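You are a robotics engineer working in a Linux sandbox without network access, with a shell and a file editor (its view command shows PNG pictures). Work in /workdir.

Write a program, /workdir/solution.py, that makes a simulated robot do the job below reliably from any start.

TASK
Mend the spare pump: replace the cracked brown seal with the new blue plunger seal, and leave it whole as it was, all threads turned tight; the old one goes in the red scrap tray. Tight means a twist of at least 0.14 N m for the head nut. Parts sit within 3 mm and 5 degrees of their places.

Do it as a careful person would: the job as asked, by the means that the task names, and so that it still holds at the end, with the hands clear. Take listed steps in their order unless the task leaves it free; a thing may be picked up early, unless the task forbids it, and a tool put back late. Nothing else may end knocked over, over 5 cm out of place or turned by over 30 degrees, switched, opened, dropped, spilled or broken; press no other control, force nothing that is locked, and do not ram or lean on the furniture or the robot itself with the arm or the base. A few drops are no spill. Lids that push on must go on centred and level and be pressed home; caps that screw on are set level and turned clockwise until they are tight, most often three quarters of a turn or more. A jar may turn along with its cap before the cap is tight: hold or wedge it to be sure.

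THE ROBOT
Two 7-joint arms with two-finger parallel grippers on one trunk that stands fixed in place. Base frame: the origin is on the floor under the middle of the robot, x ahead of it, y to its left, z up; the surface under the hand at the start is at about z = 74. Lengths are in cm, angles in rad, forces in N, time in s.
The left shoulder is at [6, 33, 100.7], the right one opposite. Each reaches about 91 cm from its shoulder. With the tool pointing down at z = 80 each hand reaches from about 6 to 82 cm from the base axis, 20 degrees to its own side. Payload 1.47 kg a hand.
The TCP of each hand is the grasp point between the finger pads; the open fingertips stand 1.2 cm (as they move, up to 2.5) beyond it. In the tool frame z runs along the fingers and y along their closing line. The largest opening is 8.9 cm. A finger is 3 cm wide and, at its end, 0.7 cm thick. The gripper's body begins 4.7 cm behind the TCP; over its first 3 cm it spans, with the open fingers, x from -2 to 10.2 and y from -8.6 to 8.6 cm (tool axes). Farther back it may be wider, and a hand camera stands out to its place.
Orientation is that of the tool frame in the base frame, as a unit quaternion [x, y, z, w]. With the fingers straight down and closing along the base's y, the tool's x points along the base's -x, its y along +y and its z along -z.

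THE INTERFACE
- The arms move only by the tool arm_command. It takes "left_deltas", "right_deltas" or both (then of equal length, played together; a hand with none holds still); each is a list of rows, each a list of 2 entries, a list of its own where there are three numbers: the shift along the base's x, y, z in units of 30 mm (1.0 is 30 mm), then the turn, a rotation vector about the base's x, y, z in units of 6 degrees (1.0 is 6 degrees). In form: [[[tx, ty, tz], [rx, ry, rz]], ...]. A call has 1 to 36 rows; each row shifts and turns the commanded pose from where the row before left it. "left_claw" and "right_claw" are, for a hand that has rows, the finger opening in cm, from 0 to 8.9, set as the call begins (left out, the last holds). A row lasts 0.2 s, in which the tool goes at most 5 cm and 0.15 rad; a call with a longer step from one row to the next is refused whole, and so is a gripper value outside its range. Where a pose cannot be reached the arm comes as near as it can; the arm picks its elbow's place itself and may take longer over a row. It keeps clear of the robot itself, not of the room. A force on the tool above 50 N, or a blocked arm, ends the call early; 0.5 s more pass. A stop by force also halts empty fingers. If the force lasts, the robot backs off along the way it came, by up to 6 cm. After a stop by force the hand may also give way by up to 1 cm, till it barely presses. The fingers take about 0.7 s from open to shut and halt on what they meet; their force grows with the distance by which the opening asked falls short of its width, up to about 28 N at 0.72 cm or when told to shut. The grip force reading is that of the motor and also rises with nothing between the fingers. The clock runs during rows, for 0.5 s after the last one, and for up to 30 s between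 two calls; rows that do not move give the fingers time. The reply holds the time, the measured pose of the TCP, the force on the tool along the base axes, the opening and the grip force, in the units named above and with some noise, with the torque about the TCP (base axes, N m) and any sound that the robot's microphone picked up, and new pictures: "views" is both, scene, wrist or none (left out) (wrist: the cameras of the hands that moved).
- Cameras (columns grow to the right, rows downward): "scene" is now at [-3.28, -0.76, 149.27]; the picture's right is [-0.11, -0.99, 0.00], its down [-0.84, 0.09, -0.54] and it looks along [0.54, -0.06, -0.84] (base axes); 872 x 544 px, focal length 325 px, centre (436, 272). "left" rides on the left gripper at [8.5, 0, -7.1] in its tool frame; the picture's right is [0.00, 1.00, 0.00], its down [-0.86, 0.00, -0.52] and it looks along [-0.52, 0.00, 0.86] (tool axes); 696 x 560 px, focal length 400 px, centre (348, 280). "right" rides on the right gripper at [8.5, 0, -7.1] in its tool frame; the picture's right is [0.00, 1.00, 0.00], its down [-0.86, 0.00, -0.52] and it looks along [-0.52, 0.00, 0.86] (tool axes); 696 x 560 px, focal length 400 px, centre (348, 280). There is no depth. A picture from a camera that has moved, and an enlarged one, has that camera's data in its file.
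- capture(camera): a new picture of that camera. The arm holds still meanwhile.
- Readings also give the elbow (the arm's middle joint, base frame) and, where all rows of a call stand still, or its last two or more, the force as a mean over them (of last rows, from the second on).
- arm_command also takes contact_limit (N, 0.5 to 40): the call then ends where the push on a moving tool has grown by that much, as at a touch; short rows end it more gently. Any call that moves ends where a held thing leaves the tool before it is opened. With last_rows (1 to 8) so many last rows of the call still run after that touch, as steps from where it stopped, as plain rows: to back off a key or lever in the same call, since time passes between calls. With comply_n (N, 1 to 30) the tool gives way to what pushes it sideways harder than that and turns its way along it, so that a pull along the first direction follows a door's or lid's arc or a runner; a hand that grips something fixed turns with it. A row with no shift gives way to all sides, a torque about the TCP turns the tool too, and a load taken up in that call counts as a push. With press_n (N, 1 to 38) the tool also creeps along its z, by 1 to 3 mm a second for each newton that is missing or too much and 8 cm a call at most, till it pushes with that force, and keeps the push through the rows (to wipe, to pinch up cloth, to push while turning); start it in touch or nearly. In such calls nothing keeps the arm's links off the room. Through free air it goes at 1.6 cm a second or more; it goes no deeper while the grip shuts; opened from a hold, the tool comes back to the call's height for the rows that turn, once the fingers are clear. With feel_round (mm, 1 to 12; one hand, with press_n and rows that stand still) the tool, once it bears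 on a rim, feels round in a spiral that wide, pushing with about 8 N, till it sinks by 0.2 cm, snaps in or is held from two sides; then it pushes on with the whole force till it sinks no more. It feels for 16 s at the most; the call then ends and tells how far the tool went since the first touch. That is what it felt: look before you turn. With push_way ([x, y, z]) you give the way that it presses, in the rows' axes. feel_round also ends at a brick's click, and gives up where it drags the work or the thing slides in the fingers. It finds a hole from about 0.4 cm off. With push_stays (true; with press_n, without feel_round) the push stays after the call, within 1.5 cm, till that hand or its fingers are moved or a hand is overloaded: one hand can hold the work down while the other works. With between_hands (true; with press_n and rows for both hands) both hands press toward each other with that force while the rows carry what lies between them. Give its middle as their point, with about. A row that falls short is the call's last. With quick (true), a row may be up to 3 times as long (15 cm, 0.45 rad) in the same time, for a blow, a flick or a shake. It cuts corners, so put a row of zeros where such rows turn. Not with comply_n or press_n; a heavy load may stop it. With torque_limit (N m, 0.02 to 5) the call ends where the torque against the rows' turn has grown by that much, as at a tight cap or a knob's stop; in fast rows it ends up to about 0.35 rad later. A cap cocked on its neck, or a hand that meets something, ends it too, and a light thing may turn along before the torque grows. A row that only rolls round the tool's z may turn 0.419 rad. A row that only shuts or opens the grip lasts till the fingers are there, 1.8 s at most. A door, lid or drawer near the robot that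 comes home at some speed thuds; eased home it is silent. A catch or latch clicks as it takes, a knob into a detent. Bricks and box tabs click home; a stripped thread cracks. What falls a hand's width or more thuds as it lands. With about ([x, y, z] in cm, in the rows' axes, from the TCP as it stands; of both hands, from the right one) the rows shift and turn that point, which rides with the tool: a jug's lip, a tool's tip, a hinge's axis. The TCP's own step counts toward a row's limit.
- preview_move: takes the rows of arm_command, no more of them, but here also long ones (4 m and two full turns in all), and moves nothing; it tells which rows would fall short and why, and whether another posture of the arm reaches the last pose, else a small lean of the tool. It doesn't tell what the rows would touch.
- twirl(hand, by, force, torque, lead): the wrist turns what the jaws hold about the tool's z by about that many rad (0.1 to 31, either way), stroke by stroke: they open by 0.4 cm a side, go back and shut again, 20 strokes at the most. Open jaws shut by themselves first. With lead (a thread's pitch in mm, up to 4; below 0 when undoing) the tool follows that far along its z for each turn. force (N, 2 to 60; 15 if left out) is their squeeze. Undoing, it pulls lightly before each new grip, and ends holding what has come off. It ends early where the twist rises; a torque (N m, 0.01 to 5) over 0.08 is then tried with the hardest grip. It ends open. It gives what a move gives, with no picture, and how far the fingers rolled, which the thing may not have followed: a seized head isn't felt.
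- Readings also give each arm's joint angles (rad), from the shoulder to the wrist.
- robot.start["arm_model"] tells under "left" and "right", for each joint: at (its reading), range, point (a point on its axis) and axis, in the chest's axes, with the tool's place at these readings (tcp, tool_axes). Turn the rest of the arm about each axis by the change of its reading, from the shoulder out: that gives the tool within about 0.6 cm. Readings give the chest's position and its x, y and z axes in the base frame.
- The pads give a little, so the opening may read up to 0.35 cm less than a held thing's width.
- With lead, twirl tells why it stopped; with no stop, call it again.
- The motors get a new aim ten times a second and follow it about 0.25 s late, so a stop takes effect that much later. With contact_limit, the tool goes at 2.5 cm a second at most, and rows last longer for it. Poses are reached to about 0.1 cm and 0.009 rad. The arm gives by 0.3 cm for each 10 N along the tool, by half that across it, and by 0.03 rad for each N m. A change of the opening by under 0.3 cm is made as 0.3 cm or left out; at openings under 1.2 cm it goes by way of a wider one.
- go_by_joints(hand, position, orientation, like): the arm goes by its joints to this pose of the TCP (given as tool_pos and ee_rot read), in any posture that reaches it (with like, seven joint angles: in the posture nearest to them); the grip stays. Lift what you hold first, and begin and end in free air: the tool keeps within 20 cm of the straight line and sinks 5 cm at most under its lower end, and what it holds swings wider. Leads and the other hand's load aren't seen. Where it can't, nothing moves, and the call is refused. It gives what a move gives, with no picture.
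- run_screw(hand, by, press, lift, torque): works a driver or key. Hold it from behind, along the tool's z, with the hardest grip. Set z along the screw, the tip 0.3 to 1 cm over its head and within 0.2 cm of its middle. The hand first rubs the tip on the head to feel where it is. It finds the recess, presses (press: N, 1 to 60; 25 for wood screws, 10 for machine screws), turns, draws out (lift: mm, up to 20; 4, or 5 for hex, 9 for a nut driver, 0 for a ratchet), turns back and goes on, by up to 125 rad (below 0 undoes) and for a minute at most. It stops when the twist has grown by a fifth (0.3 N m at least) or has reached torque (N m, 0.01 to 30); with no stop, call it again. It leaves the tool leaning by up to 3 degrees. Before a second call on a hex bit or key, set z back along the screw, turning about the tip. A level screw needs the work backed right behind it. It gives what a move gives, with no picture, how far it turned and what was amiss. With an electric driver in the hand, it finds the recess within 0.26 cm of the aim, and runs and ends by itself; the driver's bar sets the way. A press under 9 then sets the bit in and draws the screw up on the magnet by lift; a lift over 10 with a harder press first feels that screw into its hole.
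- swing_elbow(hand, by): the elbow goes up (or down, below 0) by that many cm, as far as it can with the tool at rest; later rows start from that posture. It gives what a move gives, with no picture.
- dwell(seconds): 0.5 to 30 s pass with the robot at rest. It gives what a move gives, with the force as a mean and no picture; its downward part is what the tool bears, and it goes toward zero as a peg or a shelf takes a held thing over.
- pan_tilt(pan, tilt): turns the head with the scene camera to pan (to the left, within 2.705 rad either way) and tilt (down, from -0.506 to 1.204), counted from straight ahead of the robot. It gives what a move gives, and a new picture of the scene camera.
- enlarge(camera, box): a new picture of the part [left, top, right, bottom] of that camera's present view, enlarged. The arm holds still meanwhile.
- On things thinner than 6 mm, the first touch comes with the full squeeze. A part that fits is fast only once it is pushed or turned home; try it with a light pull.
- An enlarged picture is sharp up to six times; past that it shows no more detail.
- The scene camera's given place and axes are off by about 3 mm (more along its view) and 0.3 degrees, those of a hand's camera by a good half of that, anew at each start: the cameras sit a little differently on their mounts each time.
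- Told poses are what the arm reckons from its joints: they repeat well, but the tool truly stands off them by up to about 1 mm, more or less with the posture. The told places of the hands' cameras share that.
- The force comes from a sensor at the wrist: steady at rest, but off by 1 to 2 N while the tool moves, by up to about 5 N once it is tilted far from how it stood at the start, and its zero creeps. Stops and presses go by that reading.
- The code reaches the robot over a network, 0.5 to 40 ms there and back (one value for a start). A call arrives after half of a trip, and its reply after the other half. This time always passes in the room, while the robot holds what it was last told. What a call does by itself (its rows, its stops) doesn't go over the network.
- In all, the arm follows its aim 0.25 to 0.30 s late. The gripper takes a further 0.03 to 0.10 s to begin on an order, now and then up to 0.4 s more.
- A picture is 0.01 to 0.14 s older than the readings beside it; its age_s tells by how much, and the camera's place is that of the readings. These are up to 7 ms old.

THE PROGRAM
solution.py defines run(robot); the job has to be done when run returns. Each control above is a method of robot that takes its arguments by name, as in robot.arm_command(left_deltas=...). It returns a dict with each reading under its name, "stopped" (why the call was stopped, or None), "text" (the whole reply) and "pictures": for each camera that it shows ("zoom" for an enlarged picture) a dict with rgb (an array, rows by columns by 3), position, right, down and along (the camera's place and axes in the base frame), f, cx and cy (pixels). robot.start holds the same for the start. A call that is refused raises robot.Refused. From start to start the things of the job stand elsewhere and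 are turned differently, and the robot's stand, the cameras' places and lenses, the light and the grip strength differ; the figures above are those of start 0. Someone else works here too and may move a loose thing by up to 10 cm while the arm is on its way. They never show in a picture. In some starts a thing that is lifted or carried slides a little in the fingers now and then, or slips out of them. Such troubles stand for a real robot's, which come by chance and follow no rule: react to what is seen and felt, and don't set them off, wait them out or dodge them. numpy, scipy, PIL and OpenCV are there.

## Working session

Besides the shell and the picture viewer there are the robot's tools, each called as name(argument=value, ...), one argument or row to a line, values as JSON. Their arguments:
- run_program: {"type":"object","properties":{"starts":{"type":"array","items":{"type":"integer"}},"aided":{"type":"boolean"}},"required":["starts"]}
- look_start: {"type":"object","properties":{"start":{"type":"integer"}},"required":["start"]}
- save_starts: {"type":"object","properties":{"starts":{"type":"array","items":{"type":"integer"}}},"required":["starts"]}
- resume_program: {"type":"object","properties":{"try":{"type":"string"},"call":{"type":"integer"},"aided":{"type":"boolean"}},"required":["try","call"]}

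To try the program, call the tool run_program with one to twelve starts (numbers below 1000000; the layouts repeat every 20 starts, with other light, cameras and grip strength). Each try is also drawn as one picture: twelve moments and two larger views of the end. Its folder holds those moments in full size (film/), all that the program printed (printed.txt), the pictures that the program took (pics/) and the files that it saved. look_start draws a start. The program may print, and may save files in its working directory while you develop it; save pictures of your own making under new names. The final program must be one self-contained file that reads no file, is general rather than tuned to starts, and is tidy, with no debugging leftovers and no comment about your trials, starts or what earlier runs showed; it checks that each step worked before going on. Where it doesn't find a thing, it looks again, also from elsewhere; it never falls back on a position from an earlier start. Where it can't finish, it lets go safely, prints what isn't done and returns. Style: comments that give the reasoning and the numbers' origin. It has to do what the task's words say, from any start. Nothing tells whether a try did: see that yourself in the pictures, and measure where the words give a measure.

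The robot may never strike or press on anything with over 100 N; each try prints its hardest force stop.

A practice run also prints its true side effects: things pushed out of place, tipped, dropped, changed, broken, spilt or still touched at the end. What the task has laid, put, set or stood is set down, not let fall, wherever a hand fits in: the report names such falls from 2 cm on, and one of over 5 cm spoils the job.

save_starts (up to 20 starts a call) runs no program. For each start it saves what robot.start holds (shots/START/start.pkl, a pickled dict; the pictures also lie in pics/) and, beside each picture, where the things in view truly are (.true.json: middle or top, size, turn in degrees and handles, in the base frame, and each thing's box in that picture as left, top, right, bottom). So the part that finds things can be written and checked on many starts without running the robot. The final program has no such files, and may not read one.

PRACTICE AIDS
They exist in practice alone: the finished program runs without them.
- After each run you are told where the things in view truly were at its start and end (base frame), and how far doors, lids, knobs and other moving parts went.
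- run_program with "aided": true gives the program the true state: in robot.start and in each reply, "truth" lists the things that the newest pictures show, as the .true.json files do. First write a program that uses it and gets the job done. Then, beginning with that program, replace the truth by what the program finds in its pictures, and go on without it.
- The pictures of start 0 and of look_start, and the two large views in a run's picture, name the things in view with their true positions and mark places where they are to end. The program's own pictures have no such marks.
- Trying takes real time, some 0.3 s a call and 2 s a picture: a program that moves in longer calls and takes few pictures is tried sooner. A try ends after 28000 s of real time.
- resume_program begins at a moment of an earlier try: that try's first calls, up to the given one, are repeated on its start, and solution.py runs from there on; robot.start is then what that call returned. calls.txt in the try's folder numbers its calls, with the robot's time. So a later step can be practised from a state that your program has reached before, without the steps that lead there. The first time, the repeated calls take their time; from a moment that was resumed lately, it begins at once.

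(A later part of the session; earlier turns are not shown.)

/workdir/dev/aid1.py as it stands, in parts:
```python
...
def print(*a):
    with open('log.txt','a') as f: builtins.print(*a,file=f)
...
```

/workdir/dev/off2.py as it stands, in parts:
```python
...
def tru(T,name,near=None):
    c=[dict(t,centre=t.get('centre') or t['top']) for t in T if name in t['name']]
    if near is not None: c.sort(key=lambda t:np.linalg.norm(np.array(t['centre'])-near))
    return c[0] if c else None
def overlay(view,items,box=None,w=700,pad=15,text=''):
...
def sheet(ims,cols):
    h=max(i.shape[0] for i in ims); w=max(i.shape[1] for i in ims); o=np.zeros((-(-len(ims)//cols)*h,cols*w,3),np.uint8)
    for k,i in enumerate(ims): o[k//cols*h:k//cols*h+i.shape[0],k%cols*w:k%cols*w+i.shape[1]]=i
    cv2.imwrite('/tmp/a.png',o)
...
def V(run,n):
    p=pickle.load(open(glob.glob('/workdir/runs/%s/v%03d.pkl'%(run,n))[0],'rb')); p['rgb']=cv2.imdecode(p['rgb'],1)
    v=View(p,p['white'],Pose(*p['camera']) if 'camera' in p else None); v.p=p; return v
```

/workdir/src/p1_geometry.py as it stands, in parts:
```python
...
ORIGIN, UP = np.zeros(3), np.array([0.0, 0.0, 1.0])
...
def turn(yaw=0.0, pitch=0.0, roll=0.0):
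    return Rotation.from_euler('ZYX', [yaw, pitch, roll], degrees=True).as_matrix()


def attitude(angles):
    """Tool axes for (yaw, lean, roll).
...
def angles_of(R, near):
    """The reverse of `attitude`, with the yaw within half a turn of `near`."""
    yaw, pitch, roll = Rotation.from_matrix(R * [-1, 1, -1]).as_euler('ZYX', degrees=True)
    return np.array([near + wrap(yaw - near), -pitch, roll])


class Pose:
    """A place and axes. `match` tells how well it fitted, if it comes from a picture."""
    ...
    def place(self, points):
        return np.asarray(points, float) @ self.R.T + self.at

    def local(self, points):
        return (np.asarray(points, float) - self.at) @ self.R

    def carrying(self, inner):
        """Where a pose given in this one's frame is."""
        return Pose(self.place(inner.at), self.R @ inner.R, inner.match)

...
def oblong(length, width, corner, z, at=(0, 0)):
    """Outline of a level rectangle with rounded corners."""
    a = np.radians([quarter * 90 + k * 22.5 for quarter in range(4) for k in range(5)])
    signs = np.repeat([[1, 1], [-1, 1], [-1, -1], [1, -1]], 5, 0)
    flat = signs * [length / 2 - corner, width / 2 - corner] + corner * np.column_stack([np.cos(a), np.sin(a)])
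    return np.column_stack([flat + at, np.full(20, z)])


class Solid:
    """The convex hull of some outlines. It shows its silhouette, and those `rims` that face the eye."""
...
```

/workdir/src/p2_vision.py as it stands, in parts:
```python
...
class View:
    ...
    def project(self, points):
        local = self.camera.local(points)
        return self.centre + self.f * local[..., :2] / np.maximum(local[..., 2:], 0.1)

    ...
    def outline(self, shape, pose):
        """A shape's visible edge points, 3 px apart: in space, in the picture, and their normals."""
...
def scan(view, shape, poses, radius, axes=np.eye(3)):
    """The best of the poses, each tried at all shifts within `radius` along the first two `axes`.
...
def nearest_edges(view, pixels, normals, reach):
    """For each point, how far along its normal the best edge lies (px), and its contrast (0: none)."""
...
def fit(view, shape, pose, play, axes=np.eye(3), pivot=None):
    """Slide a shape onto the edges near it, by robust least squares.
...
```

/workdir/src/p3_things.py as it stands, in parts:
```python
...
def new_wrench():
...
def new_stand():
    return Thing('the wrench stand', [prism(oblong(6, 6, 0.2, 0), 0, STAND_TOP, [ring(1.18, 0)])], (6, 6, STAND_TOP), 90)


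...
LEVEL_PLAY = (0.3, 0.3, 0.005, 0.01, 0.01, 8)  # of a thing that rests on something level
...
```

```bash
cd /workdir && cat > /tmp/o2.py <<'E'
exec(open('dev/off2.py').read())
for r in ('029_start11','029_start8','029_start3','029_start14'):
  print(r)
  for n in range(len(glob.glob('runs/%s/v*.pkl'%r))):
    v=V(r,n); h=v.p['hands'][1]
    if h[4] and 1.5<h[3]<1.7 and norm(v.camera.at-h[1])<13:
        tool=Pose(h[1],h[2]); t=tru(v.p['truth'],'wrench')
        print(n,h[1],angles_of(h[2],70).round(1),'centre in tool',tool.local(t['centre']),'tilt',t['tilt'],'yaw',t['yaw'])
print(t)
E
python3 /tmp/o2.py; for s in 8 3; do sed -n '/== step 11/,$p' runs/029_start$s/log.txt | grep -v -E "raise_elbow|TOUCH" | sed 's/  */ /g' | cut -c1-150 | head -64; done
```

```text
029_start11
30 [ 43.96  -2.85 100.53] [87.6 39.7  0. ] centre in tool [2.64 0.09 4.35] tilt 1 yaw -92.0
31 [ 43.96  -2.85 100.53] [87.6 39.7  0. ] centre in tool [2.64 0.09 4.35] tilt 1 yaw -92.0
32 [ 43.96  -2.85 100.53] [87.6 39.7  0. ] centre in tool [2.64 0.09 4.35] tilt 1 yaw -92.0
33 [ 43.71   9.16 100.48] [79.4 38.2 -0.2] centre in tool [2.64 0.04 4.39] tilt 2 yaw -101.0
34 [ 43.71   9.16 100.48] [79.4 38.2 -0.2] centre in tool [2.64 0.04 4.39] tilt 2 yaw -101.0
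35 [ 43.71   9.16 100.47] [79.4 38.2 -0.2] centre in tool [2.63 0.04 4.38] tilt 2 yaw -101.0
36 [ 45.12 -29.99  88.6 ] [90.1 38.2 -0.4] centre in tool [2.71 0.05 4.73] tilt 1 yaw -90.0
37 [ 45.12 -29.99  88.6 ] [90.1 38.2 -0.4] centre in tool [2.71 0.05 4.73] tilt 1 yaw -90.0
38 [ 45.12 -29.99  88.6 ] [90.1 38.2 -0.4] centre in tool [2.71 0.05 4.73] tilt 1 yaw -90.0
39 [ 47.08 -29.62  87.37] [90.  40.  -0.4] centre in tool [2.75 0.01 4.7 ] tilt 3 yaw -90.0
40 [ 45.   -30.96  89.01] [90.1 43.6 -0.1] centre in tool [2.75 0.01 4.71] tilt 7 yaw -90.0
41 [ 45.   -30.96  89.01] [90.1 43.6 -0.1] centre in tool [2.75 0.01 4.71] tilt 7 yaw -90.0
42 [ 45.   -30.96  89.01] [90.1 43.6 -0.1] centre in tool [2.75 0.01 4.71] tilt 7 yaw -90.0
43 [ 46.91 -30.11  87.35] [89.9 43.1 -0.1] centre in tool [2.77 0.02 4.73] tilt 6 yaw -90.0
44 [ 45.06 -31.59  88.95] [90.1 46.6  0.1] centre in tool [2.72 0.05 4.76] tilt 10 yaw -90.0
45 [ 45.06 -31.59  88.95] [90.1 46.6  0.1] centre in tool [2.72 0.05 4.76] tilt 10 yaw -90.0
46 [ 45.06 -31.59  88.95] [90.1 46.6  0.1] centre in tool [2.72 0.05 4.76] tilt 10 yaw -90.0
47 [ 46.94 -30.13  87.36] [90.  42.9  0.1] centre in tool [2.75 0.03 4.76] tilt 6 yaw -90.0
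48 [ 45.03 -31.54  88.91] [90.  46.3  0. ] centre in tool [2.7  0.03 4.71] tilt 9 yaw -90.0
49 [ 45.03 -31.54  88.91] [90.  46.3  0. ] centre in tool [2.7  0.03 4.71] tilt 9 yaw -90.0
50 [ 45.03 -31.54  88.91] [90.  46.3  0. ] centre in tool [2.7  0.03 4.71] tilt 9 yaw -90.0
51 [ 46.92 -29.91  87.36] [89.9 42.8  0. ] centre in tool [2.75 0.02 4.76] tilt 5 yaw -90.0
52 [ 44.96 -31.36  88.98] [90.2 46.2  0.2] centre in tool [2.8  0.04 4.71] tilt 8 yaw -90.0
53 [ 44.97 -31.37  88.99] [90.2 46.2  0.2] centre in tool [2.8  0.05 4.72] tilt 8 yaw -90.0
54 [ 44.97 -31.37  88.99] [90.2 46.2  0.2] centre in tool [2.8  0.05 4.72] tilt 8 yaw -90.0
55 [ 47.01 -29.8   87.34] [90.3 42.6  0.3] centre in tool [ 2.8  -0.02  4.68] tilt 5 yaw -90.0
029_start8
33 [ 48.35  -6.46 100.6 ] [68.4 40.2  0. ] centre in tool [2.78 0.07 4.19] tilt 0 yaw -112.0
34 [ 48.35  -6.46 100.6 ] [68.4 40.2  0. ] centre in tool [2.78 0.07 4.19] tilt 0 yaw -112.0
35 [ 48.35  -6.46 100.6 ] [68.4 40.2  0. ] centre in tool [2.78 0.07 4.19] tilt 0 yaw -112.0
36 [ 48.81  -7.36 100.55] [84.9 40.2  0.1] centre in tool [2.75 0.06 4.28] tilt 0 yaw -95.0
37 [ 48.81  -7.36 100.55] [84.9 40.2  0.1] centre in tool [2.75 0.06 4.28] tilt 0 yaw -95.0
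38 [ 48.81  -7.36 100.55] [84.9 40.2  0.1] centre in tool [2.75 0.06 4.28] tilt 0 yaw -95.0
39 [51.47 -6.36 99.03] [84.9 40.1  0.2] centre in tool [2.71 0.04 4.56] tilt 3 yaw -95.0
40 [ 48.72  -7.49 100.61] [84.9 38.2  0. ] centre in tool [2.68 0.08 4.52] tilt 2 yaw -95.0
41 [ 48.72  -7.49 100.61] [84.9 38.2  0. ] centre in tool [2.68 0.08 4.52] tilt 2 yaw -95.0
42 [ 48.72  -7.49 100.61] [84.9 38.2  0. ] centre in tool [2.68 0.08 4.52] tilt 1 yaw -95.0
43 [ 49.62 -35.76  89.1 ] [90.2 40.2 -0.6] centre in tool [ 2.7  -0.04  4.53] tilt 3 yaw -90.0
44 [ 49.62 -35.76  89.1 ] [90.2 40.2 -0.6] centre in tool [ 2.7  -0.04  4.53] tilt 3 yaw -90.0
45 [ 49.62 -35.76  89.1 ] [90.2 40.2 -0.6] centre in tool [ 2.7  -0.04  4.53] tilt 3 yaw -90.0
46 [ 52.01 -34.4   87.22] [90.4 40.2 -0.7] centre in tool [ 2.76 -0.04  4.5 ] tilt 3 yaw -90.0
49 [ 48.81  -7.42 100.71] [85.3 40.7 -0.3] centre in tool [2.79 0.09 4.34] tilt 1 yaw -95.0
50 [ 48.81  -7.42 100.71] [85.3 40.7 -0.3] centre in tool [2.79 0.09 4.34] tilt 1 yaw -95.0
51 [ 48.81  -7.43 100.71] [85.3 40.7 -0.3] centre in tool [2.78 0.09 4.35] tilt 1 yaw -95.0
52 [ 48.82  -7.5  100.62] [85.6 39.9 -0.3] centre in tool [2.75 0.1  4.37] tilt 1 yaw -94.0
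53 [ 48.82  -7.5  100.61] [85.6 39.9 -0.3] centre in tool [2.74 0.1  4.37] tilt 1 yaw -94.0
54 [ 48.82  -7.5  100.61] [85.6 39.9 -0.3] centre in tool [2.74 0.1  4.37] tilt 1 yaw -94.0
55 [ 48.76   4.32 100.48] [80.8 37.9 -0.4] centre in tool [2.72 0.08 4.44] tilt 1 yaw -99.0
56 [ 48.76   4.32 100.48] [80.8 37.9 -0.4] centre in tool [2.72 0.08 4.44] tilt 1 yaw -99.0
57 [ 48.76   4.32 100.48] [80.8 37.9 -0.4] centre in tool [2.72 0.08 4.44] tilt 1 yaw -99.0
58 [ 49.6  -34.8   88.65] [89.7 37.3 -0.3] centre in tool [2.72 0.02 4.4 ] tilt 1 yaw -90.0
59 [ 49.6  -34.8   88.65] [89.7 37.3 -0.3] centre in tool [2.72 0.02 4.4 ] tilt 1 yaw -90.0
60 [ 49.6  -34.8   88.65] [89.7 37.3 -0.3] centre in tool [2.72 0.02 4.4 ] tilt 1 yaw -90.0
029_start3
30 [ 58.75   7.38 100.55] [83.4 40.  -0.3] centre in tool [2.7  0.05 4.33] tilt 0 yaw -97.0
31 [ 58.75   7.38 100.55] [83.4 40.  -0.3] centre in tool [2.7  0.05 4.33] tilt 0 yaw -97.0
32 [ 58.75   7.38 100.55] [83.4 40.  -0.3] centre in tool [2.7  0.05 4.33] tilt 0 yaw -97.0
33 [ 58.71  18.68 100.52] [80.1 40.1  0.1] centre in tool [2.68 0.03 4.31] tilt 1 yaw -100.0
34 [ 58.71  18.68 100.51] [80.1 40.1  0.1] centre in tool [2.67 0.03 4.3 ] tilt 1 yaw -100.0
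35 [ 58.71  18.68 100.51] [80. 40.  0.] centre in tool [2.67 0.03 4.3 ] tilt 1 yaw -100.0
36 [ 59.59 -20.31  88.68] [89.4 39.8  0.3] centre in tool [ 2.63 -0.03  4.42] tilt 1 yaw -90.0
37 [ 59.59 -20.31  88.68] [89.4 39.9  0.4] centre in tool [ 2.63 -0.03  4.42] tilt 1 yaw -90.0
38 [ 59.59 -20.31  88.68] [89.4 39.9  0.4] centre in tool [ 2.63 -0.03  4.42] tilt 1 yaw -90.0
39 [ 62.   -19.24  87.05] [90.  40.6  0.3] centre in tool [ 2.65 -0.02  4.38] tilt 2 yaw -90.0
40 [ 59.54 -20.64  88.7 ] [89.9 43.6 -0.1] centre in tool [2.62 0.05 4.41] tilt 5 yaw -90.0
41 [ 59.53 -20.67  88.7 ] [89.9 43.6 -0.1] centre in tool [2.6  0.04 4.43] tilt 5 yaw -90.0
42 [ 59.53 -20.67  88.7 ] [89.9 43.6 -0.1] centre in tool [2.6  0.04 4.43] tilt 5 yaw -90.0
43 [ 61.99 -19.14  87.02] [90.3 40.6 -0.5] centre in tool [2.63 0.02 4.36] tilt 2 yaw -90.0
029_start14
34 [ 43.64  -7.15 100.62] [79.9 39.8 -0.2] centre in tool [2.85 0.05 4.29] tilt 0 yaw -100.0
35 [ 43.64  -7.16 100.62] [79.9 39.8 -0.2] centre in tool [2.85 0.06 4.29] tilt 0 yaw -100.0
36 [ 43.64  -7.16 100.62] [79.9 39.8 -0.2] centre in tool [2.85 0.06 4.29] tilt 0 yaw -100.0
37 [ 43.62   3.93 100.58] [79.9 39.9  0.1] centre in tool [2.82 0.01 4.27] tilt 0 yaw -100.0
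38 [ 43.62   3.93 100.58] [79.9 39.9  0.1] centre in tool [2.82 0.01 4.27] tilt 0 yaw -100.0
39 [ 43.62   3.93 100.58] [79.9 39.9  0.1] centre in tool [2.82 0.01 4.27] tilt 0 yaw -100.0
40 [ 44.45 -34.99  88.74] [89.6 39.8  0.1] centre in tool [ 2.84 -0.06  4.32] tilt 1 yaw -90.0
41 [ 44.45 -34.99  88.74] [89.6 39.8  0.1] centre in tool [ 2.84 -0.06  4.32] tilt 1 yaw -90.0
42 [ 44.45 -34.99  88.74] [89.6 39.8  0.1] centre in tool [ 2.84 -0.06  4.32] tilt 1 yaw -90.0
43 [ 47.01 -33.85  87.13] [89.6 40.4  0.1] centre in tool [2.83 0.   4.33] tilt 1 yaw -90.0
{'name': 'tee socket wrench', 'centre': [47.0, -33.2, 82.0], 'size': [8.0, 2.2, 10.3], 'yaw': -90.0, 'tilt': 1, 'foot_top_z': [76.7, 87.2]}
 939 == step 11 call 278
 939 > tighten 1
 939 > take_wrench R
 949 find_wrench R -> True P[ 52.07 -33.1 74. ] y90.0 t0.0 m0.90 P[ 52.07 -33.1 74.35] y89.9 t0.3 m0.00
 958 . R to [ 52.07 -33.73 84.62] is [ 52.04 -33.66 84.58] [89.9 39.9 0.1] F [ 0.6 -0.8 -1.3] tw 0.05 
 959 shut_on R wrench 1.60 -> None hold P[6.14 0. 8.19] y-180.0 t39.9 m0.00 open 1.60 ERR [ 0.03 -0.1 -0.1 ] yaw 0 tilt 0
 961 . R to [ 52.07 -33.72 88.36] is [ 52.05 -33.65 88.33] [89.9 39.9 0.1] F [ 0.9 -0.4 -2.8] tw 0.09 
 961 > dock R nut 8.65 60 0 1.60
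 965 check_hold R -> None hold P[6.14 0. 8.19] y-180.0 t39.9 m0.00 open 1.60 ERR [ 0.06 -0.03 -0.07] yaw 0 tilt 0
 968 find_socket R -> None hold P[6.18 0.01 8.16] y-180.0 t40.2 m0.70 open 1.60 ERR [ 0.04 -0.05 -0.07] yaw 0 tilt 0
 970 > ease_down R P[51.52 -5.76 87.06] y69.1 t0.0 m0.00 1.60 <function Job.dock.<locals>.<lambda> at 0x7f0110cddc60>
 971 . R to [51.33 -6.28 99.68] is [51.31 -6.15 99.65] [69.1 40.2 -0. ] F [ 0.6 -0.5 -3. ] tw 0.08 
 978 . R to [51.52 -5.65 87.12] is [51.53 -5.73 87.18] [65.1 40.2 -0.1] F [ 1.5 -0.1 -2.4] tw 0.05 
 980 . R to [51.52 -5.65 87.12] is [51.53 -5.73 87.14] [61.2 40.2 -0.1] F [ 1.2 -0.4 -2.9] tw 0.07 
 981 . R to [51.52 -5.65 87.12] is [51.53 -5.72 87.13] [57.2 40.2 -0.1] F [ 1.3 -0.4 -2.6] tw 0.07 
 982 . R to [51.52 -5.65 87.12] is [51.54 -5.73 87.15] [53.3 40.2 -0.1] F [ 2.6 -0.4 -2.8] tw 0.07 
 983 . R to [51.52 -5.65 87.12] is [51.55 -5.72 87.15] [49.3 40.2 -0.2] F [ 1.9 -0.6 -4.2] tw 0.06 
 984 . R to [51.52 -5.65 87.12] is [51.57 -5.7 87.19] [45.3 40.3 -0.2] F [ 2.6 -1.8 -3.3] tw 0.06 
 985 . R to [51.52 -5.65 87.12] is [51.55 -5.67 87.16] [41.3 40.3 -0.2] F [ 1.1 -3. -2.3] tw 0.07 
 986 . R to [51.52 -5.65 87.12] is [51.55 -5.66 87.13] [37.2 40.3 -0.2] F [ 1.4 -2.5 -2.3] tw 0.03 
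 988 . R to [51.52 -5.65 87.12] is [51.56 -5.65 87.13] [33.3 40.4 -0.2] F [ 1.3 -1.5 -2.8] tw 0.05 
 989 . R to [51.52 -5.65 87.12] is [51.54 -5.66 87.12] [29.3 40.4 -0.2] F [ 2.6 -1.5 -3.3] tw 0.03 
 990 . R to [51.52 -5.65 87.12] is [51.55 -5.65 87.13] [25.3 40.4 -0.2] F [ 2.7 -1.1 -2.6] tw 0.01 
 991 . R to [51.52 -5.65 87.12] is [51.57 -5.62 87.12] [21.3 40.5 -0.2] F [ 3. -0.2 -2.8] tw 0.01 
 992 . R to [51.52 -5.65 87.12] is [51.51 -5.64 87.07] [25.2 40.4 -0.2] F [ 1.8 -0.9 -2.7] tw -0.00 
 994 . R to [ 50.99 -5.89 100.63] is [ 50.95 -5.88 100.67] [25.2 40.4 -0.1] F [ 0.7 0.1 -3.3] tw 0.01 
 994 > dock R nut 25.07 60 0 1.60
 998 check_hold R -> None hold P[6.18 0.01 8.16] y-180.0 t40.2 m0.70 open 1.60 ERR [ 0.04 -0.11 -0.02] yaw -0 tilt 0
 1001 find_socket R -> None hold P[ 6.17 -0.05 8.16] y-180.0 t40.2 m0.68 open 1.60 ERR [ 0.1 -0.12 -0.02] yaw -0 tilt 0
 1002 > ease_down R P[51.53 -5.82 87.06] y85.1 t0.0 m0.00 1.60 <function Job.dock.<locals>.<lambda> at 0x7f0110cde660>
 1003 . R to [51.44 -6.37 99.68] is [51.44 -6.33 99.69] [85. 40.2 0. ] F [ 0.9 -0.7 -2.4] tw 0.09 
 1007 find_socket R 0.15 -> None hold P[ 6.03 -0.02 8.47] y-180.0 t38.3 m0.80 open 1.60 ERR [ 0.04 -0.18 0.01] yaw -0 tilt 3
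 1014 . R to [51.47 -6.34 97.24] is [51.48 -6.32 97.42] [85. 38.3 -0. ] F [ 0.1 -0.5 1.1] tw 0.05 
 1016 . R to [51.54 -5.81 87.04] is [51.56 -5.77 87.04] [81.1 38.4 -0.1] F [ 1. -0.3 -1.9] tw 0.06 
 1017 . R to [51.54 -5.81 87.04] is [51.55 -5.77 87.04] [77.1 38.3 -0.1] F [ 0.6 0.7 -2.1] tw 0.05 
 1018 . R to [51.54 -5.81 87.04] is [51.56 -5.77 87.04] [73.1 38.3 -0.1] F [ 1.6 1.8 -1.7] tw 0.10 
 1019 . R to [51.54 -5.81 87.04] is [51.55 -5.8 87.07] [69.2 38.3 -0.1] F [ 1. 1.6 -1.7] tw 0.07 
 1020 . R to [51.54 -5.81 87.04] is [51.54 -5.75 87.06] [65.2 38.4 -0.1] F [ 2.2 1.9 -2.4] tw 0.09 
 1022 . R to [51.54 -5.81 87.04] is [51.55 -5.77 87.07] [61.2 38.5 -0.1] F [ 1. 2.4 -1.8] tw 0.09 
 1023 . R to [51.54 -5.81 87.04] is [51.56 -5.8 87.08] [57.1 38.5 -0.1] F [ 0.9 2.1 -2.2] tw 0.08 
 1024 . R to [51.54 -5.81 87.04] is [51.55 -5.79 87.08] [53.2 38.5 -0.1] F [ 0.9 2.2 -2.3] tw 0.08 
 1025 . R to [51.54 -5.81 87.04] is [51.55 -5.78 87.09] [49.2 38.5 -0. ] F [ 0.3 1.7 -1.7] tw 0.03 
 1026 . R to [51.54 -5.81 87.04] is [51.54 -5.79 87.09] [45.1 38.5 -0. ] F [0.8 1.9 0.1] tw 0.08 
 1028 . R to [51.54 -5.81 87.04] is [51.55 -5.77 87.08] [41.1 38.5 -0. ] F [0.3 2.4 0.8] tw 0.04 
 1029 . R to [51.54 -5.81 87.04] is [51.53 -5.77 87.08] [37.1 38.5 0. ] F [0.2 2. 0.9] tw 0.05 
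 1030 . R to [51.54 -5.81 87.04] is [51.53 -5.77 87.09] [33.1 38.5 0. ] F [0.3 2.8 0.5] tw 0.02 
 1031 . R to [51.54 -5.81 87.04] is [51.52 -5.76 87.09] [29.1 38.5 0.1] F [1.5 3.4 0.3] tw 0.02 
 1032 . R to [51.54 -5.81 87.04] is [51.55 -5.76 87.08] [25.1 38.5 0.1] F [0.2 3.3 1.2] tw -0.01 
 1033 . R to [51.54 -5.81 87.04] is [51.56 -5.79 87.06] [21.1 38.5 0.1] F [0.3 3.3 1. ] tw 0.00 
 1034 . R to [51.54 -5.81 87.04] is [51.52 -5.8 87.08] [25. 38.5 0.2] F [1.4 3.4 0.4] tw -0.05 
 1036 . R to [ 51.04 -6.05 100.73] is [ 50.96 -6.08 100.64] [25.1 38.4 0.1] F [ 0.6 0.3 -3.1] tw -0.01 
 1036 > dock R nut 25.18 60 0 1.60
 1040 check_hold R -> None hold P[5.96 0.06 8.93] y180.0 t40.4 m0.72 open 1.60 ERR [ 0.06 0.34 -0.35] yaw -0 tilt 2
 1043 find_socket R -> None hold P[5.95 0.07 8.95] y180.0 t40.3 m0.73 open 1.60 ERR [ 0.05 0.36 -0.35] yaw -0 tilt 1
 1045 > ease_down R P[51.53 -5.87 87.06] y85.0 t0.0 m0.00 1.60 <function Job.dock.<locals>.<lambda> at 0x7f0110cde660>
 1046 . R to [ 51.47 -7.12 100.13] is [ 51.45 -7.17 100.03] [85. 40.3 -0.2] F [ 0.4 -0.4 -2.6] tw 0.03 
 1133 !! ease_down Trouble('the tee wrench does not go down into its place')
 1133 > regroup the tee wrench does not go down into its place
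 1133 > return_wrench
 1133 > dock R stand 89.99 180 0.35 2.40
 1139 check_hold R -> None hold P[5.95 0.07 8.95] y180.0 t40.3 m0.73 open 1.60 ERR [-0.09 0.38 -0.32] yaw -0 tilt 3
 1142 find_socket R -> None hold P[5.95 0.01 8.94] y180.0 t40.3 m0.79 open 1.60 ERR [-0.03 0.38 -0.32] yaw -0 tilt 3
 1143 > ease_down R P[ 51.96 -33.16 74.35] y90.2 t0.0 m0.00 2.40 <function Job.dock.<locals>.<lambda> at 0x7f0110d807c0>
 1144 . R to [ 51.95 -34.41 88.21] is [ 51.96 -34.36 88.17] [90.3 40.3 -0.3] F [ 0.7 -0.8 -2.2] tw 0.07 
 912 == step 11 call 254
 912 > tighten 1
 912 > take_wrench R
 922 find_wrench R -> True P[ 62.09 -18.05 74. ] y89.8 t0.0 m0.71 P[ 62.09 -18.05 74.35] y90.1 t0.2 m0.00
 932 . R to [ 62.09 -18.69 84.62] is [ 62.09 -18.65 84.59] [90.1 40. 0.1] F [ 1.6 0.2 -2. ] tw 0.13 
 933 shut_on R wrench 1.60 -> None hold P[ 6.06 -0. 8.3 ] y180.0 t40.1 m0.00 open 1.61 ERR [ 0.07 -0.05 -0.1 ] yaw -0 tilt 1
 935 . R to [ 62.09 -18.68 88.36] is [ 62.05 -18.68 88.37] [90. 40. 0.1] F [ 2.5 0.7 -3. ] tw 0.22 
 935 > dock R nut 23.28 60 0 1.60
 939 check_hold R -> None hold P[ 6.06 -0. 8.3 ] y180.0 t40.1 m0.00 open 1.61 ERR [ 0.05 -0.02 -0.05] yaw 0 tilt 0
 943 find_socket R -> None hold P[6.08 0.03 8.29] y180.0 t40.2 m0.57 open 1.61 ERR [ 0.02 -0.03 -0.05] yaw 0 tilt 0
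 944 > ease_down R P[61.5 9.29 86.99] y82.8 t0.0 m0.00 1.60 <function Job.dock.<locals>.<lambda> at 0x7fa7d34cb420>
 945 . R to [61.44 8.58 99.64] is [61.42 8.53 99.63] [82.8 40.2 -0. ] F [ 1.3 0.1 -2.3] tw 0.11 
 953 . R to [61.51 9.27 87.14] is [61.52 9.33 87.08] [78.9 40.2 -0.1] F [ 1.9 0.6 -2.6] tw 0.18 
 954 . R to [61.51 9.27 87.14] is [61.5 9.32 87.09] [74.9 40.2 -0.1] F [ 1.8 2.5 -1.6] tw 0.44 
 955 . R to [61.51 9.27 87.14] is [61.49 9.33 87.09] [71. 40.2 -0.1] F [ 2.3 2.4 -2.6] tw 0.42 
 956 . R to [61.51 9.27 87.14] is [61.49 9.31 87.09] [67.1 40.2 -0.2] F [ 2.4 3.2 -3.1] tw 0.44 
 958 . R to [61.51 9.27 87.14] is [61.47 9.34 87.07] [63.2 40.2 -0.2] F [ 2.8 3.1 -3.2] tw 0.54 
 959 . R to [61.51 9.27 87.14] is [61.47 9.35 87.07] [59.2 40.2 -0.2] F [ 0.2 1.8 -3.1] tw 0.59 
 960 . R to [61.51 9.27 87.14] is [61.51 9.26 87.18] [63.1 40.2 -0.1] F [ 1.4 1.8 -2.2] tw 0.20 
 962 . R to [ 61.2 8.64 100.7 ] is [ 61.2 8.53 100.71] [63.1 40.2 -0.2] F [ 1.6 -0.1 -2.2] tw 0.13 
 962 == step 12 call 293
 962 > tighten 0
 962 > dock R nut 20.45 60 0 1.60
 965 check_hold R -> None hold P[6.08 0.03 8.29] y180.0 t40.2 m0.57 open 1.61 ERR [-0. -0.03 -0.08] yaw 0 tilt 1
 968 find_socket R -> None hold P[6.03 0.01 8.33] y180.0 t39.8 m0.58 open 1.61 ERR [ 0.02 -0.01 -0.09] yaw -0 tilt 1
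 970 > ease_down R P[61.47 20.45 86.97] y81.2 t0.0 m0.00 1.60 <function Job.dock.<locals>.<lambda> at 0x7fa7d34cb420>
 970 . R to [61.37 19.75 99.63] is [61.39 19.73 99.65] [81.2 39.8 -0. ] F [ 2.5 0.1 -2.6] tw 0.22 
 978 . R to [61.49 20.46 86.97] is [61.52 20.52 87.13] [77.2 39.9 -0. ] F [ 2.1 0.2 -2.4] tw 0.23 
 980 . R to [61.49 20.46 86.97] is [61.48 20.5 87.11] [73.3 39.9 -0.1] F [ 3.2 2.4 -1.2] tw 0.38 
 981 . R to [61.49 20.46 86.97] is [61.49 20.52 87.1 ] [69.3 39.9 -0.1] F [3. 1.5 1.9] tw 0.51 
 982 . R to [61.49 20.46 86.97] is [61.51 20.49 86.97] [73.3 40. -0.1] F [2.1 1.9 1.5] tw 0.19 
 984 . R to [ 61.28 19.77 100.52] is [ 61.31 19.68 100.28] [73.2 39.9 -0.1] F [ 2. -0.1 -2.4] tw 0.16 
 984 == step 13 call 314
 984 > return_wrench
 984 > dock R stand 89.84 180 0.35 2.40
 989 check_hold R -> None hold P[5.94 0.01 8.61] y179.9 t40.7 m0.73 open 1.61 ERR [-0.03 0.21 -0.19] yaw -0 tilt 1
 992 find_socket R -> None hold P[5.94 0.01 8.61] y179.9 t40.7 m0.58 open 1.61 ERR [-0.04 0.22 -0.19] yaw -0 tilt 1
 994 > ease_down R P[ 61.98 -18.15 74.35] y90.2 t0.0 m0.00 2.40 <function Job.dock.<locals>.<lambda> at 0x7fa7d348ca40>
 995 . R to [ 61.98 -19.26 87.95] is [ 62. -19.32 87.89] [90.2 40.7 -0. ] F [ 2. -0.1 -2.2] tw 0.18 
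 999 find_socket R -0.10 -> None hold P[ 6.23 -0.01 8.21] y179.9 t43.6 m0.58 open 1.61 ERR [-0. 0.04 -0.1 ] yaw 0 tilt 2
 1087 !! ease_down Trouble('the tee wrench does not go down into its place')
 1087 > regroup the tee wrench does not go down into its place
 1087 > return_wrench
 1087 > dock R stand 89.84 180 0.35 2.40
 1090 check_hold R -> None hold P[5.95 0.05 8.57] y179.9 t40.6 m0.75 open 1.61 ERR [ 0.02 0.2 -0.17] yaw -0 tilt 5
 1094 find_socket R -> None hold P[5.95 0.05 8.57] y179.9 t40.7 m0.68 open 1.61 ERR [ 0.01 0.17 -0.17] yaw -0 tilt 5
 1095 > ease_down R P[ 61.96 -18.1 74.35] y90.2 t0.0 m0.00 2.40 <function Job.dock.<locals>.<lambda> at 0x7fa7d34d71a0>
 1096 . R to [ 61.96 -19.17 87.92] is [ 61.97 -19.2 87.95] [90.4 40.7 -0.4] F [ 2.2 0.3 -2.7] tw 0.20 
 1100 find_socket R -0.11 -> None hold P[6.04 0.04 8.35] y179.9 t42.0 m0.63 open 1.61 ERR [ 0. 0.12 -0.1 ] yaw 0 tilt 2
 1118 find_wrench R -> True P[ 62.1 -18.01 74. ] y90.0 t0.0 m0.84 P[ 62.1 -18.01 74.35] y89.8 t0.4 m0.00
 1118 > return_wrench
 1120 find_wrench R -> True P[ 62.09 -18.01 74. ] y89.9 t0.0 m0.84 P[ 62.09 -18.01 74.35] y89.8 t0.3 m0.00
 1125 END cpu 22
```

```bash
cd /workdir && cat > /tmp/o3.py <<'E'
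exec(open('dev/off2.py').read())
w=new_wrench(); ims=[]
def holdfrom(c,t):
    R=attitude(ORIGIN)@turn(180)
    R=turn(0,t)@np.diag([-1.,1,-1])
    return Pose(np.array(c)-R@w.centre,R)
for r,n,c,t in (('029_start11',33,(2.64,.04,4.39),40.3),('029_start11',36,(2.73,.04,4.72),36.8),('029_start8',36,(2.75,.06,4.28),40.2),('029_start8',43,(2.7,-.04,4.53),37.3)):
    v=V(r,n); h=v.p['hands'][1]; tool=Pose(h[1],h[2]); H=holdfrom(c,t); print(H.at,h[4][0],'\n',H.R,h[4][1])
    ims.append(overlay(v,[(w.shape,tool.carrying(H))],[230,40,470,560],w=400,text=str(n)))
sheet(ims,4)
E
python3 /tmp/o3.py
```

```text
[5.97 0.04 8.32] [6.   0.06 8.22] 
 [[-0.76  0.   -0.65]
 [ 0.    1.    0.  ]
 [ 0.65  0.   -0.76]] [[-0.78  0.   -0.62]
 [ 0.    1.   -0.  ]
 [ 0.62 -0.   -0.78]]
[5.81 0.04 8.84] [5.95 0.06 8.26] 
 [[-0.8  0.  -0.6]
 [ 0.   1.   0. ]
 [ 0.6  0.  -0.8]] [[-0.79  0.   -0.62]
 [ 0.    1.   -0.  ]
 [ 0.62 -0.   -0.79]]
[6.07 0.06 8.21] [6.18 0.01 8.16] 
 [[-0.76  0.   -0.65]
 [ 0.    1.    0.  ]
 [ 0.65  0.   -0.76]] [[-0.76  0.   -0.65]
 [-0.    1.    0.  ]
 [ 0.65  0.   -0.76]]
[ 5.82 -0.04  8.63] [5.95 0.07 8.95] 
 [[-0.8   0.   -0.61]
 [ 0.    1.    0.  ]
 [ 0.61  0.   -0.8 ]] [[-0.76 -0.   -0.65]
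 [ 0.    1.   -0.  ]
 [ 0.65 -0.   -0.76]]
```

View /tmp/a.png

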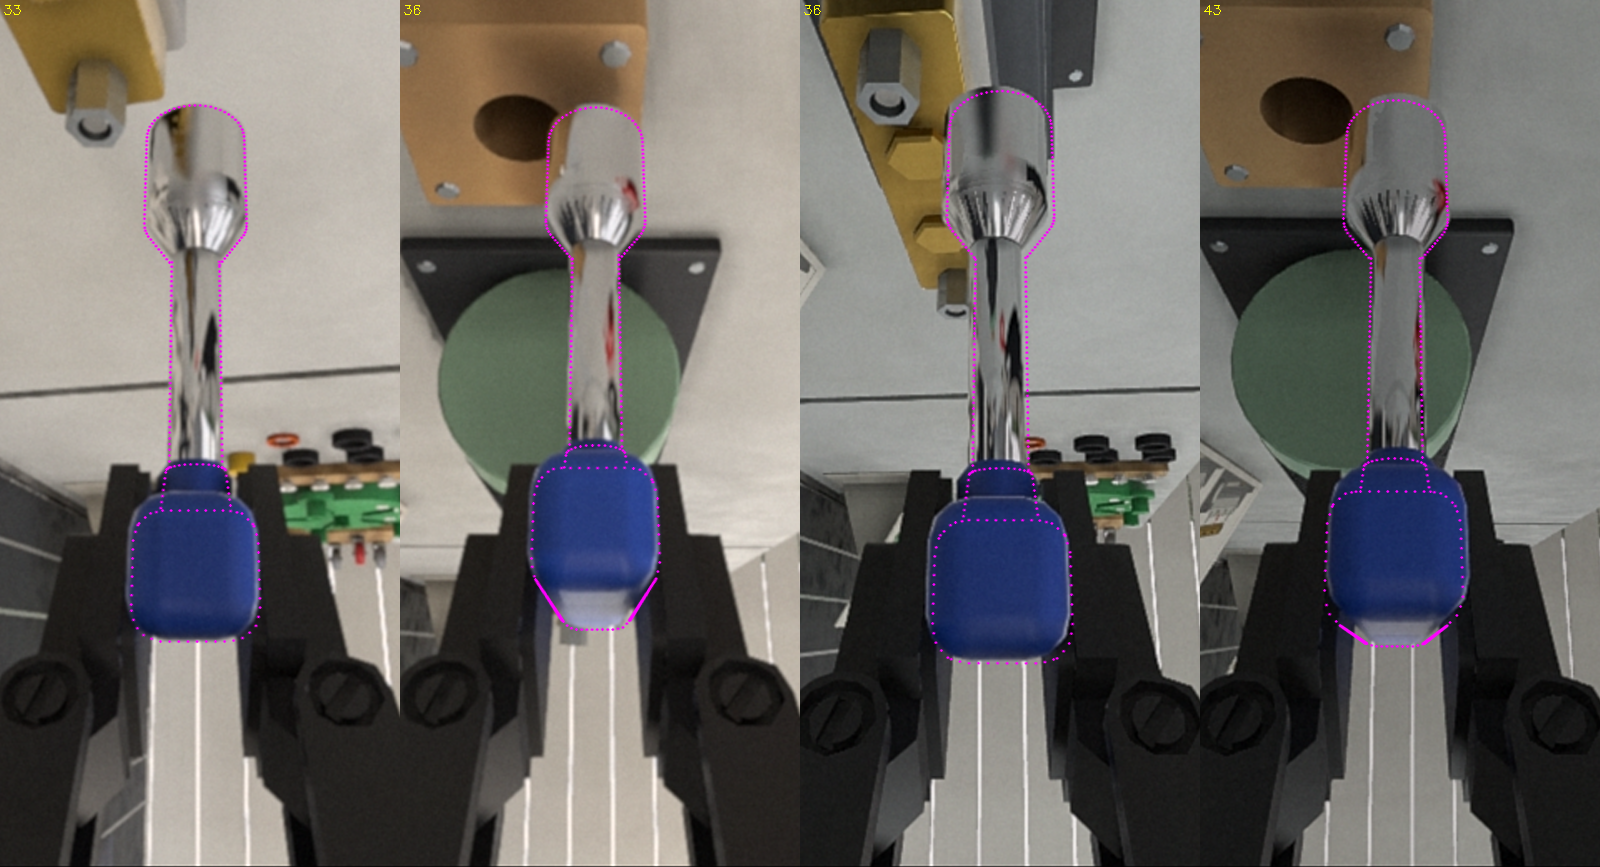

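```bash
cd /workdir && cat > /tmp/o4.py <<'E'
exec(open('dev/off2.py').read())
w=new_wrench(); st=new_stand(); ims=[]
for r in ('029_start11','029_start8','029_start3','029_start14'):
  for n in range(len(glob.glob('runs/%s/v*.pkl'%r))):
    v=V(r,n); h=v.p['hands'][1]; t=tru(v.p['truth'],'wrench') if v.p['truth'] else None
    if t and h[3]>8 and norm(v.camera.at-h[1])<13 and t['centre'][2]<80:
        P=Pose(np.array(t['centre'])-w.centre,turn(t['yaw'])); px=v.project(P.place(w.centre))
        if 0<px[0]<696 and 0<px[1]<560 and len(ims)<6:
            print(r,n,t,tru(v.p['truth'],'stand')); ims.append(overlay(v,[(w.shape,P)],w=500,pad=25,text=r+' %d'%n))
sheet(ims,3)
E
python3 /tmp/o4.py
```

```text
029_start11 1 {'name': 'tee socket wrench', 'centre': [47.0, -28.0, 79.5], 'size': [8.0, 2.2, 10.3], 'yaw': -90.0, 'tilt': 0, 'foot_top_z': [74.4, 84.7]} None
029_start11 29 {'name': 'tee socket wrench', 'centre': [47.0, -28.0, 79.5], 'size': [8.0, 2.2, 10.3], 'yaw': -90.0, 'tilt': 0, 'foot_top_z': [74.4, 84.7]} None
029_start8 1 {'name': 'tee socket wrench', 'centre': [52.0, -33.0, 79.5], 'size': [8.0, 2.2, 10.3], 'yaw': -90.0, 'tilt': 0, 'foot_top_z': [74.4, 84.7]} None
029_start8 32 {'name': 'tee socket wrench', 'centre': [52.0, -33.0, 79.5], 'size': [8.0, 2.2, 10.3], 'yaw': -90.0, 'tilt': 0, 'foot_top_z': [74.4, 84.7]} None
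029_start8 47 {'name': 'tee socket wrench', 'centre': [52.0, -33.0, 79.5], 'size': [8.0, 2.2, 10.3], 'yaw': -90.0, 'tilt': 0, 'foot_top_z': [74.4, 84.7]} None
029_start8 48 {'name': 'tee socket wrench', 'centre': [52.0, -33.0, 79.5], 'size': [8.0, 2.2, 10.3], 'yaw': -90.0, 'tilt': 0, 'foot_top_z': [74.4, 84.7]} None
```

View /tmp/a.png

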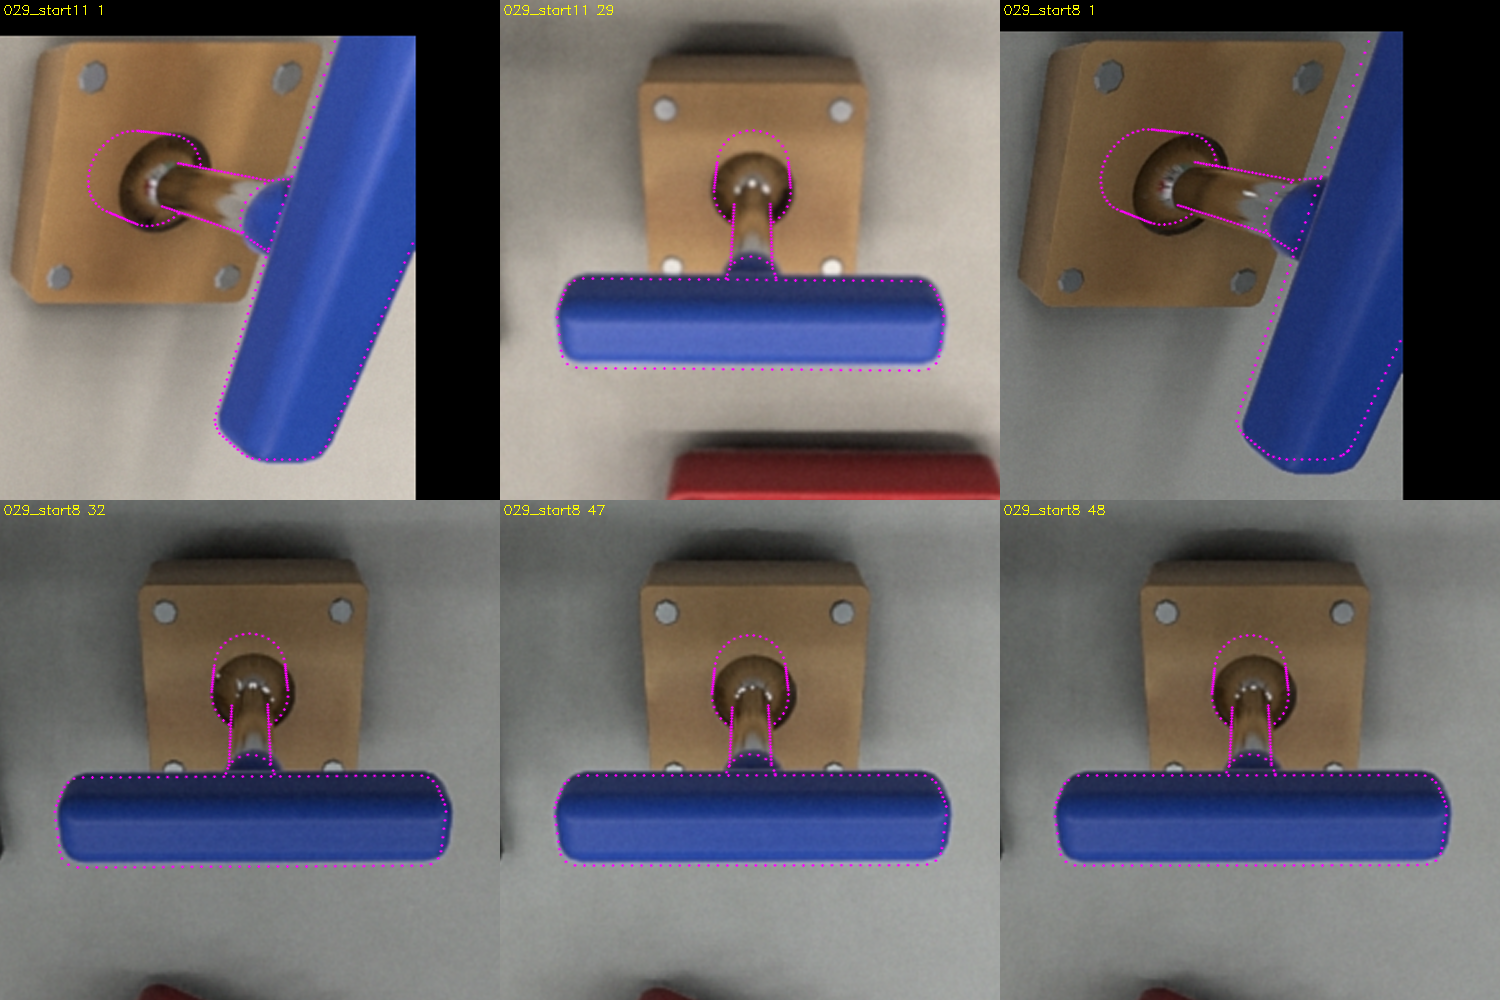

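```bash
cd /workdir && cat > /tmp/o5.py <<'E'
exec(open('dev/off2.py').read())
from scipy.optimize import minimize
def handle(L,W,H,r,top=10.3):
    ro=[(r*(1-math.cos(a)),r*(1-math.sin(a))) for a in np.radians([0,22,45,68,90])]
    return [Solid(*[oblong(L-2*i,W-2*i,r+.001-i,top-H/2+s*(H/2-l)) for s in (1,-1) for i,l in ro])]
w=new_wrench()
def holdfrom(c,t):
    R=turn(0,t)@np.diag([-1.,1,-1]); return Pose(np.array(c)-R@w.centre,R)
data=[]
for r,n,c,t in (('029_start11',33,(2.64,.04,4.39),40.3),('029_start8',33,(2.78,.07,4.19),40.2),('029_start3',30,(2.7,.05,4.33),40),('029_start14',34,(2.85,.05,4.29),39.8),('029_start14',40,(2.84,-.05,4.32),39.8)):
    v=V(r,n); h=v.p['hands'][1]; tool=Pose(h[1],h[2]); data.append((v,tool.carrying(holdfrom(c,t)),tool.R,(0.05,.1,.05,.01,.5,.01)))
for r,n in (('029_start11',29),('029_start8',32),('029_start8',47),('029_start3',29),('029_start14',33)):
    v=V(r,n); t=tru(v.p['truth'],'wrench'); data.append((v,Pose(np.array(t['centre'])-w.centre+[0,0,.03],turn(t['yaw'])),np.eye(3),LEVEL_PLAY))
def cost(p,show=False):
    sh=handle(*p); tot=0; ims=[]
    for v,P,ax,play in data:
        P=fit(v,sh,scan(v,sh,[P],.25,ax[:,[0,2,1]] if play is not LEVEL_PLAY else ax),play,ax)
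        _,px,nn=v.outline(sh,P); g,c=nearest_edges(v,px,nn,5); e=np.mean(np.where(c>0,np.minimum(abs(g),2),2)); tot+=e
        if show: print('%.2f %.2f'%(e,P.match),P.at); ims.append(overlay(v,[(sh,P)],w=300))
    if show: sheet(ims,5)
    return tot/len(data)
print(cost((7.87,1.57,1.57,.37)))
for p in ((8,1.6,1.8,.5),(8,1.6,1.8,.45),(7.95,1.6,1.8,.55),(7.95,1.6,1.75,.5),(7.95,1.6,1.85,.55)): print(p,cost(p))
r=minimize(cost,(7.95,1.6,1.8,.5),method='Nelder-Mead',options=dict(maxfev=70,initial_simplex=np.array((7.95,1.6,1.8,.5))+np.vstack([np.zeros(4),np.eye(4)*.04]))); print(r.x.round(3).tolist(),r.fun); cost(r.x,1)
E
time python3 /tmp/o5.py
```

```text
0.5041890410466541
(8, 1.6, 1.8, 0.5) 0.5873620296727833
(8, 1.6, 1.8, 0.45) 0.7074120288079147
(7.95, 1.6, 1.8, 0.55) 0.446069018817401
(7.95, 1.6, 1.75, 0.5) 0.40694666154807546
(7.95, 1.6, 1.85, 0.55) 0.4751818545062549
[7.982, 1.598, 1.751, 0.523] 0.2990978190077206
0.16 0.98 [43.79  9.46 90.29]
0.37 0.93 [48.51 -6.04 90.4 ]
0.45 0.97 [58.86  8.15 90.28]
0.63 0.80 [43.74 -6.74 90.3 ]
0.36 0.93 [ 44.46 -34.51  78.28]
0.25 0.96 [ 47.1  -28.02  74.38]
0.15 0.95 [ 52.08 -33.09  74.38]
0.16 1.00 [ 52.07 -33.06  74.38]
0.28 0.99 [ 62.09 -18.02  74.38]
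0.17 0.95 [ 47.04 -33.01  74.38]
real	0m14.187s
user	0m14.029s
sys	0m0.320s
```

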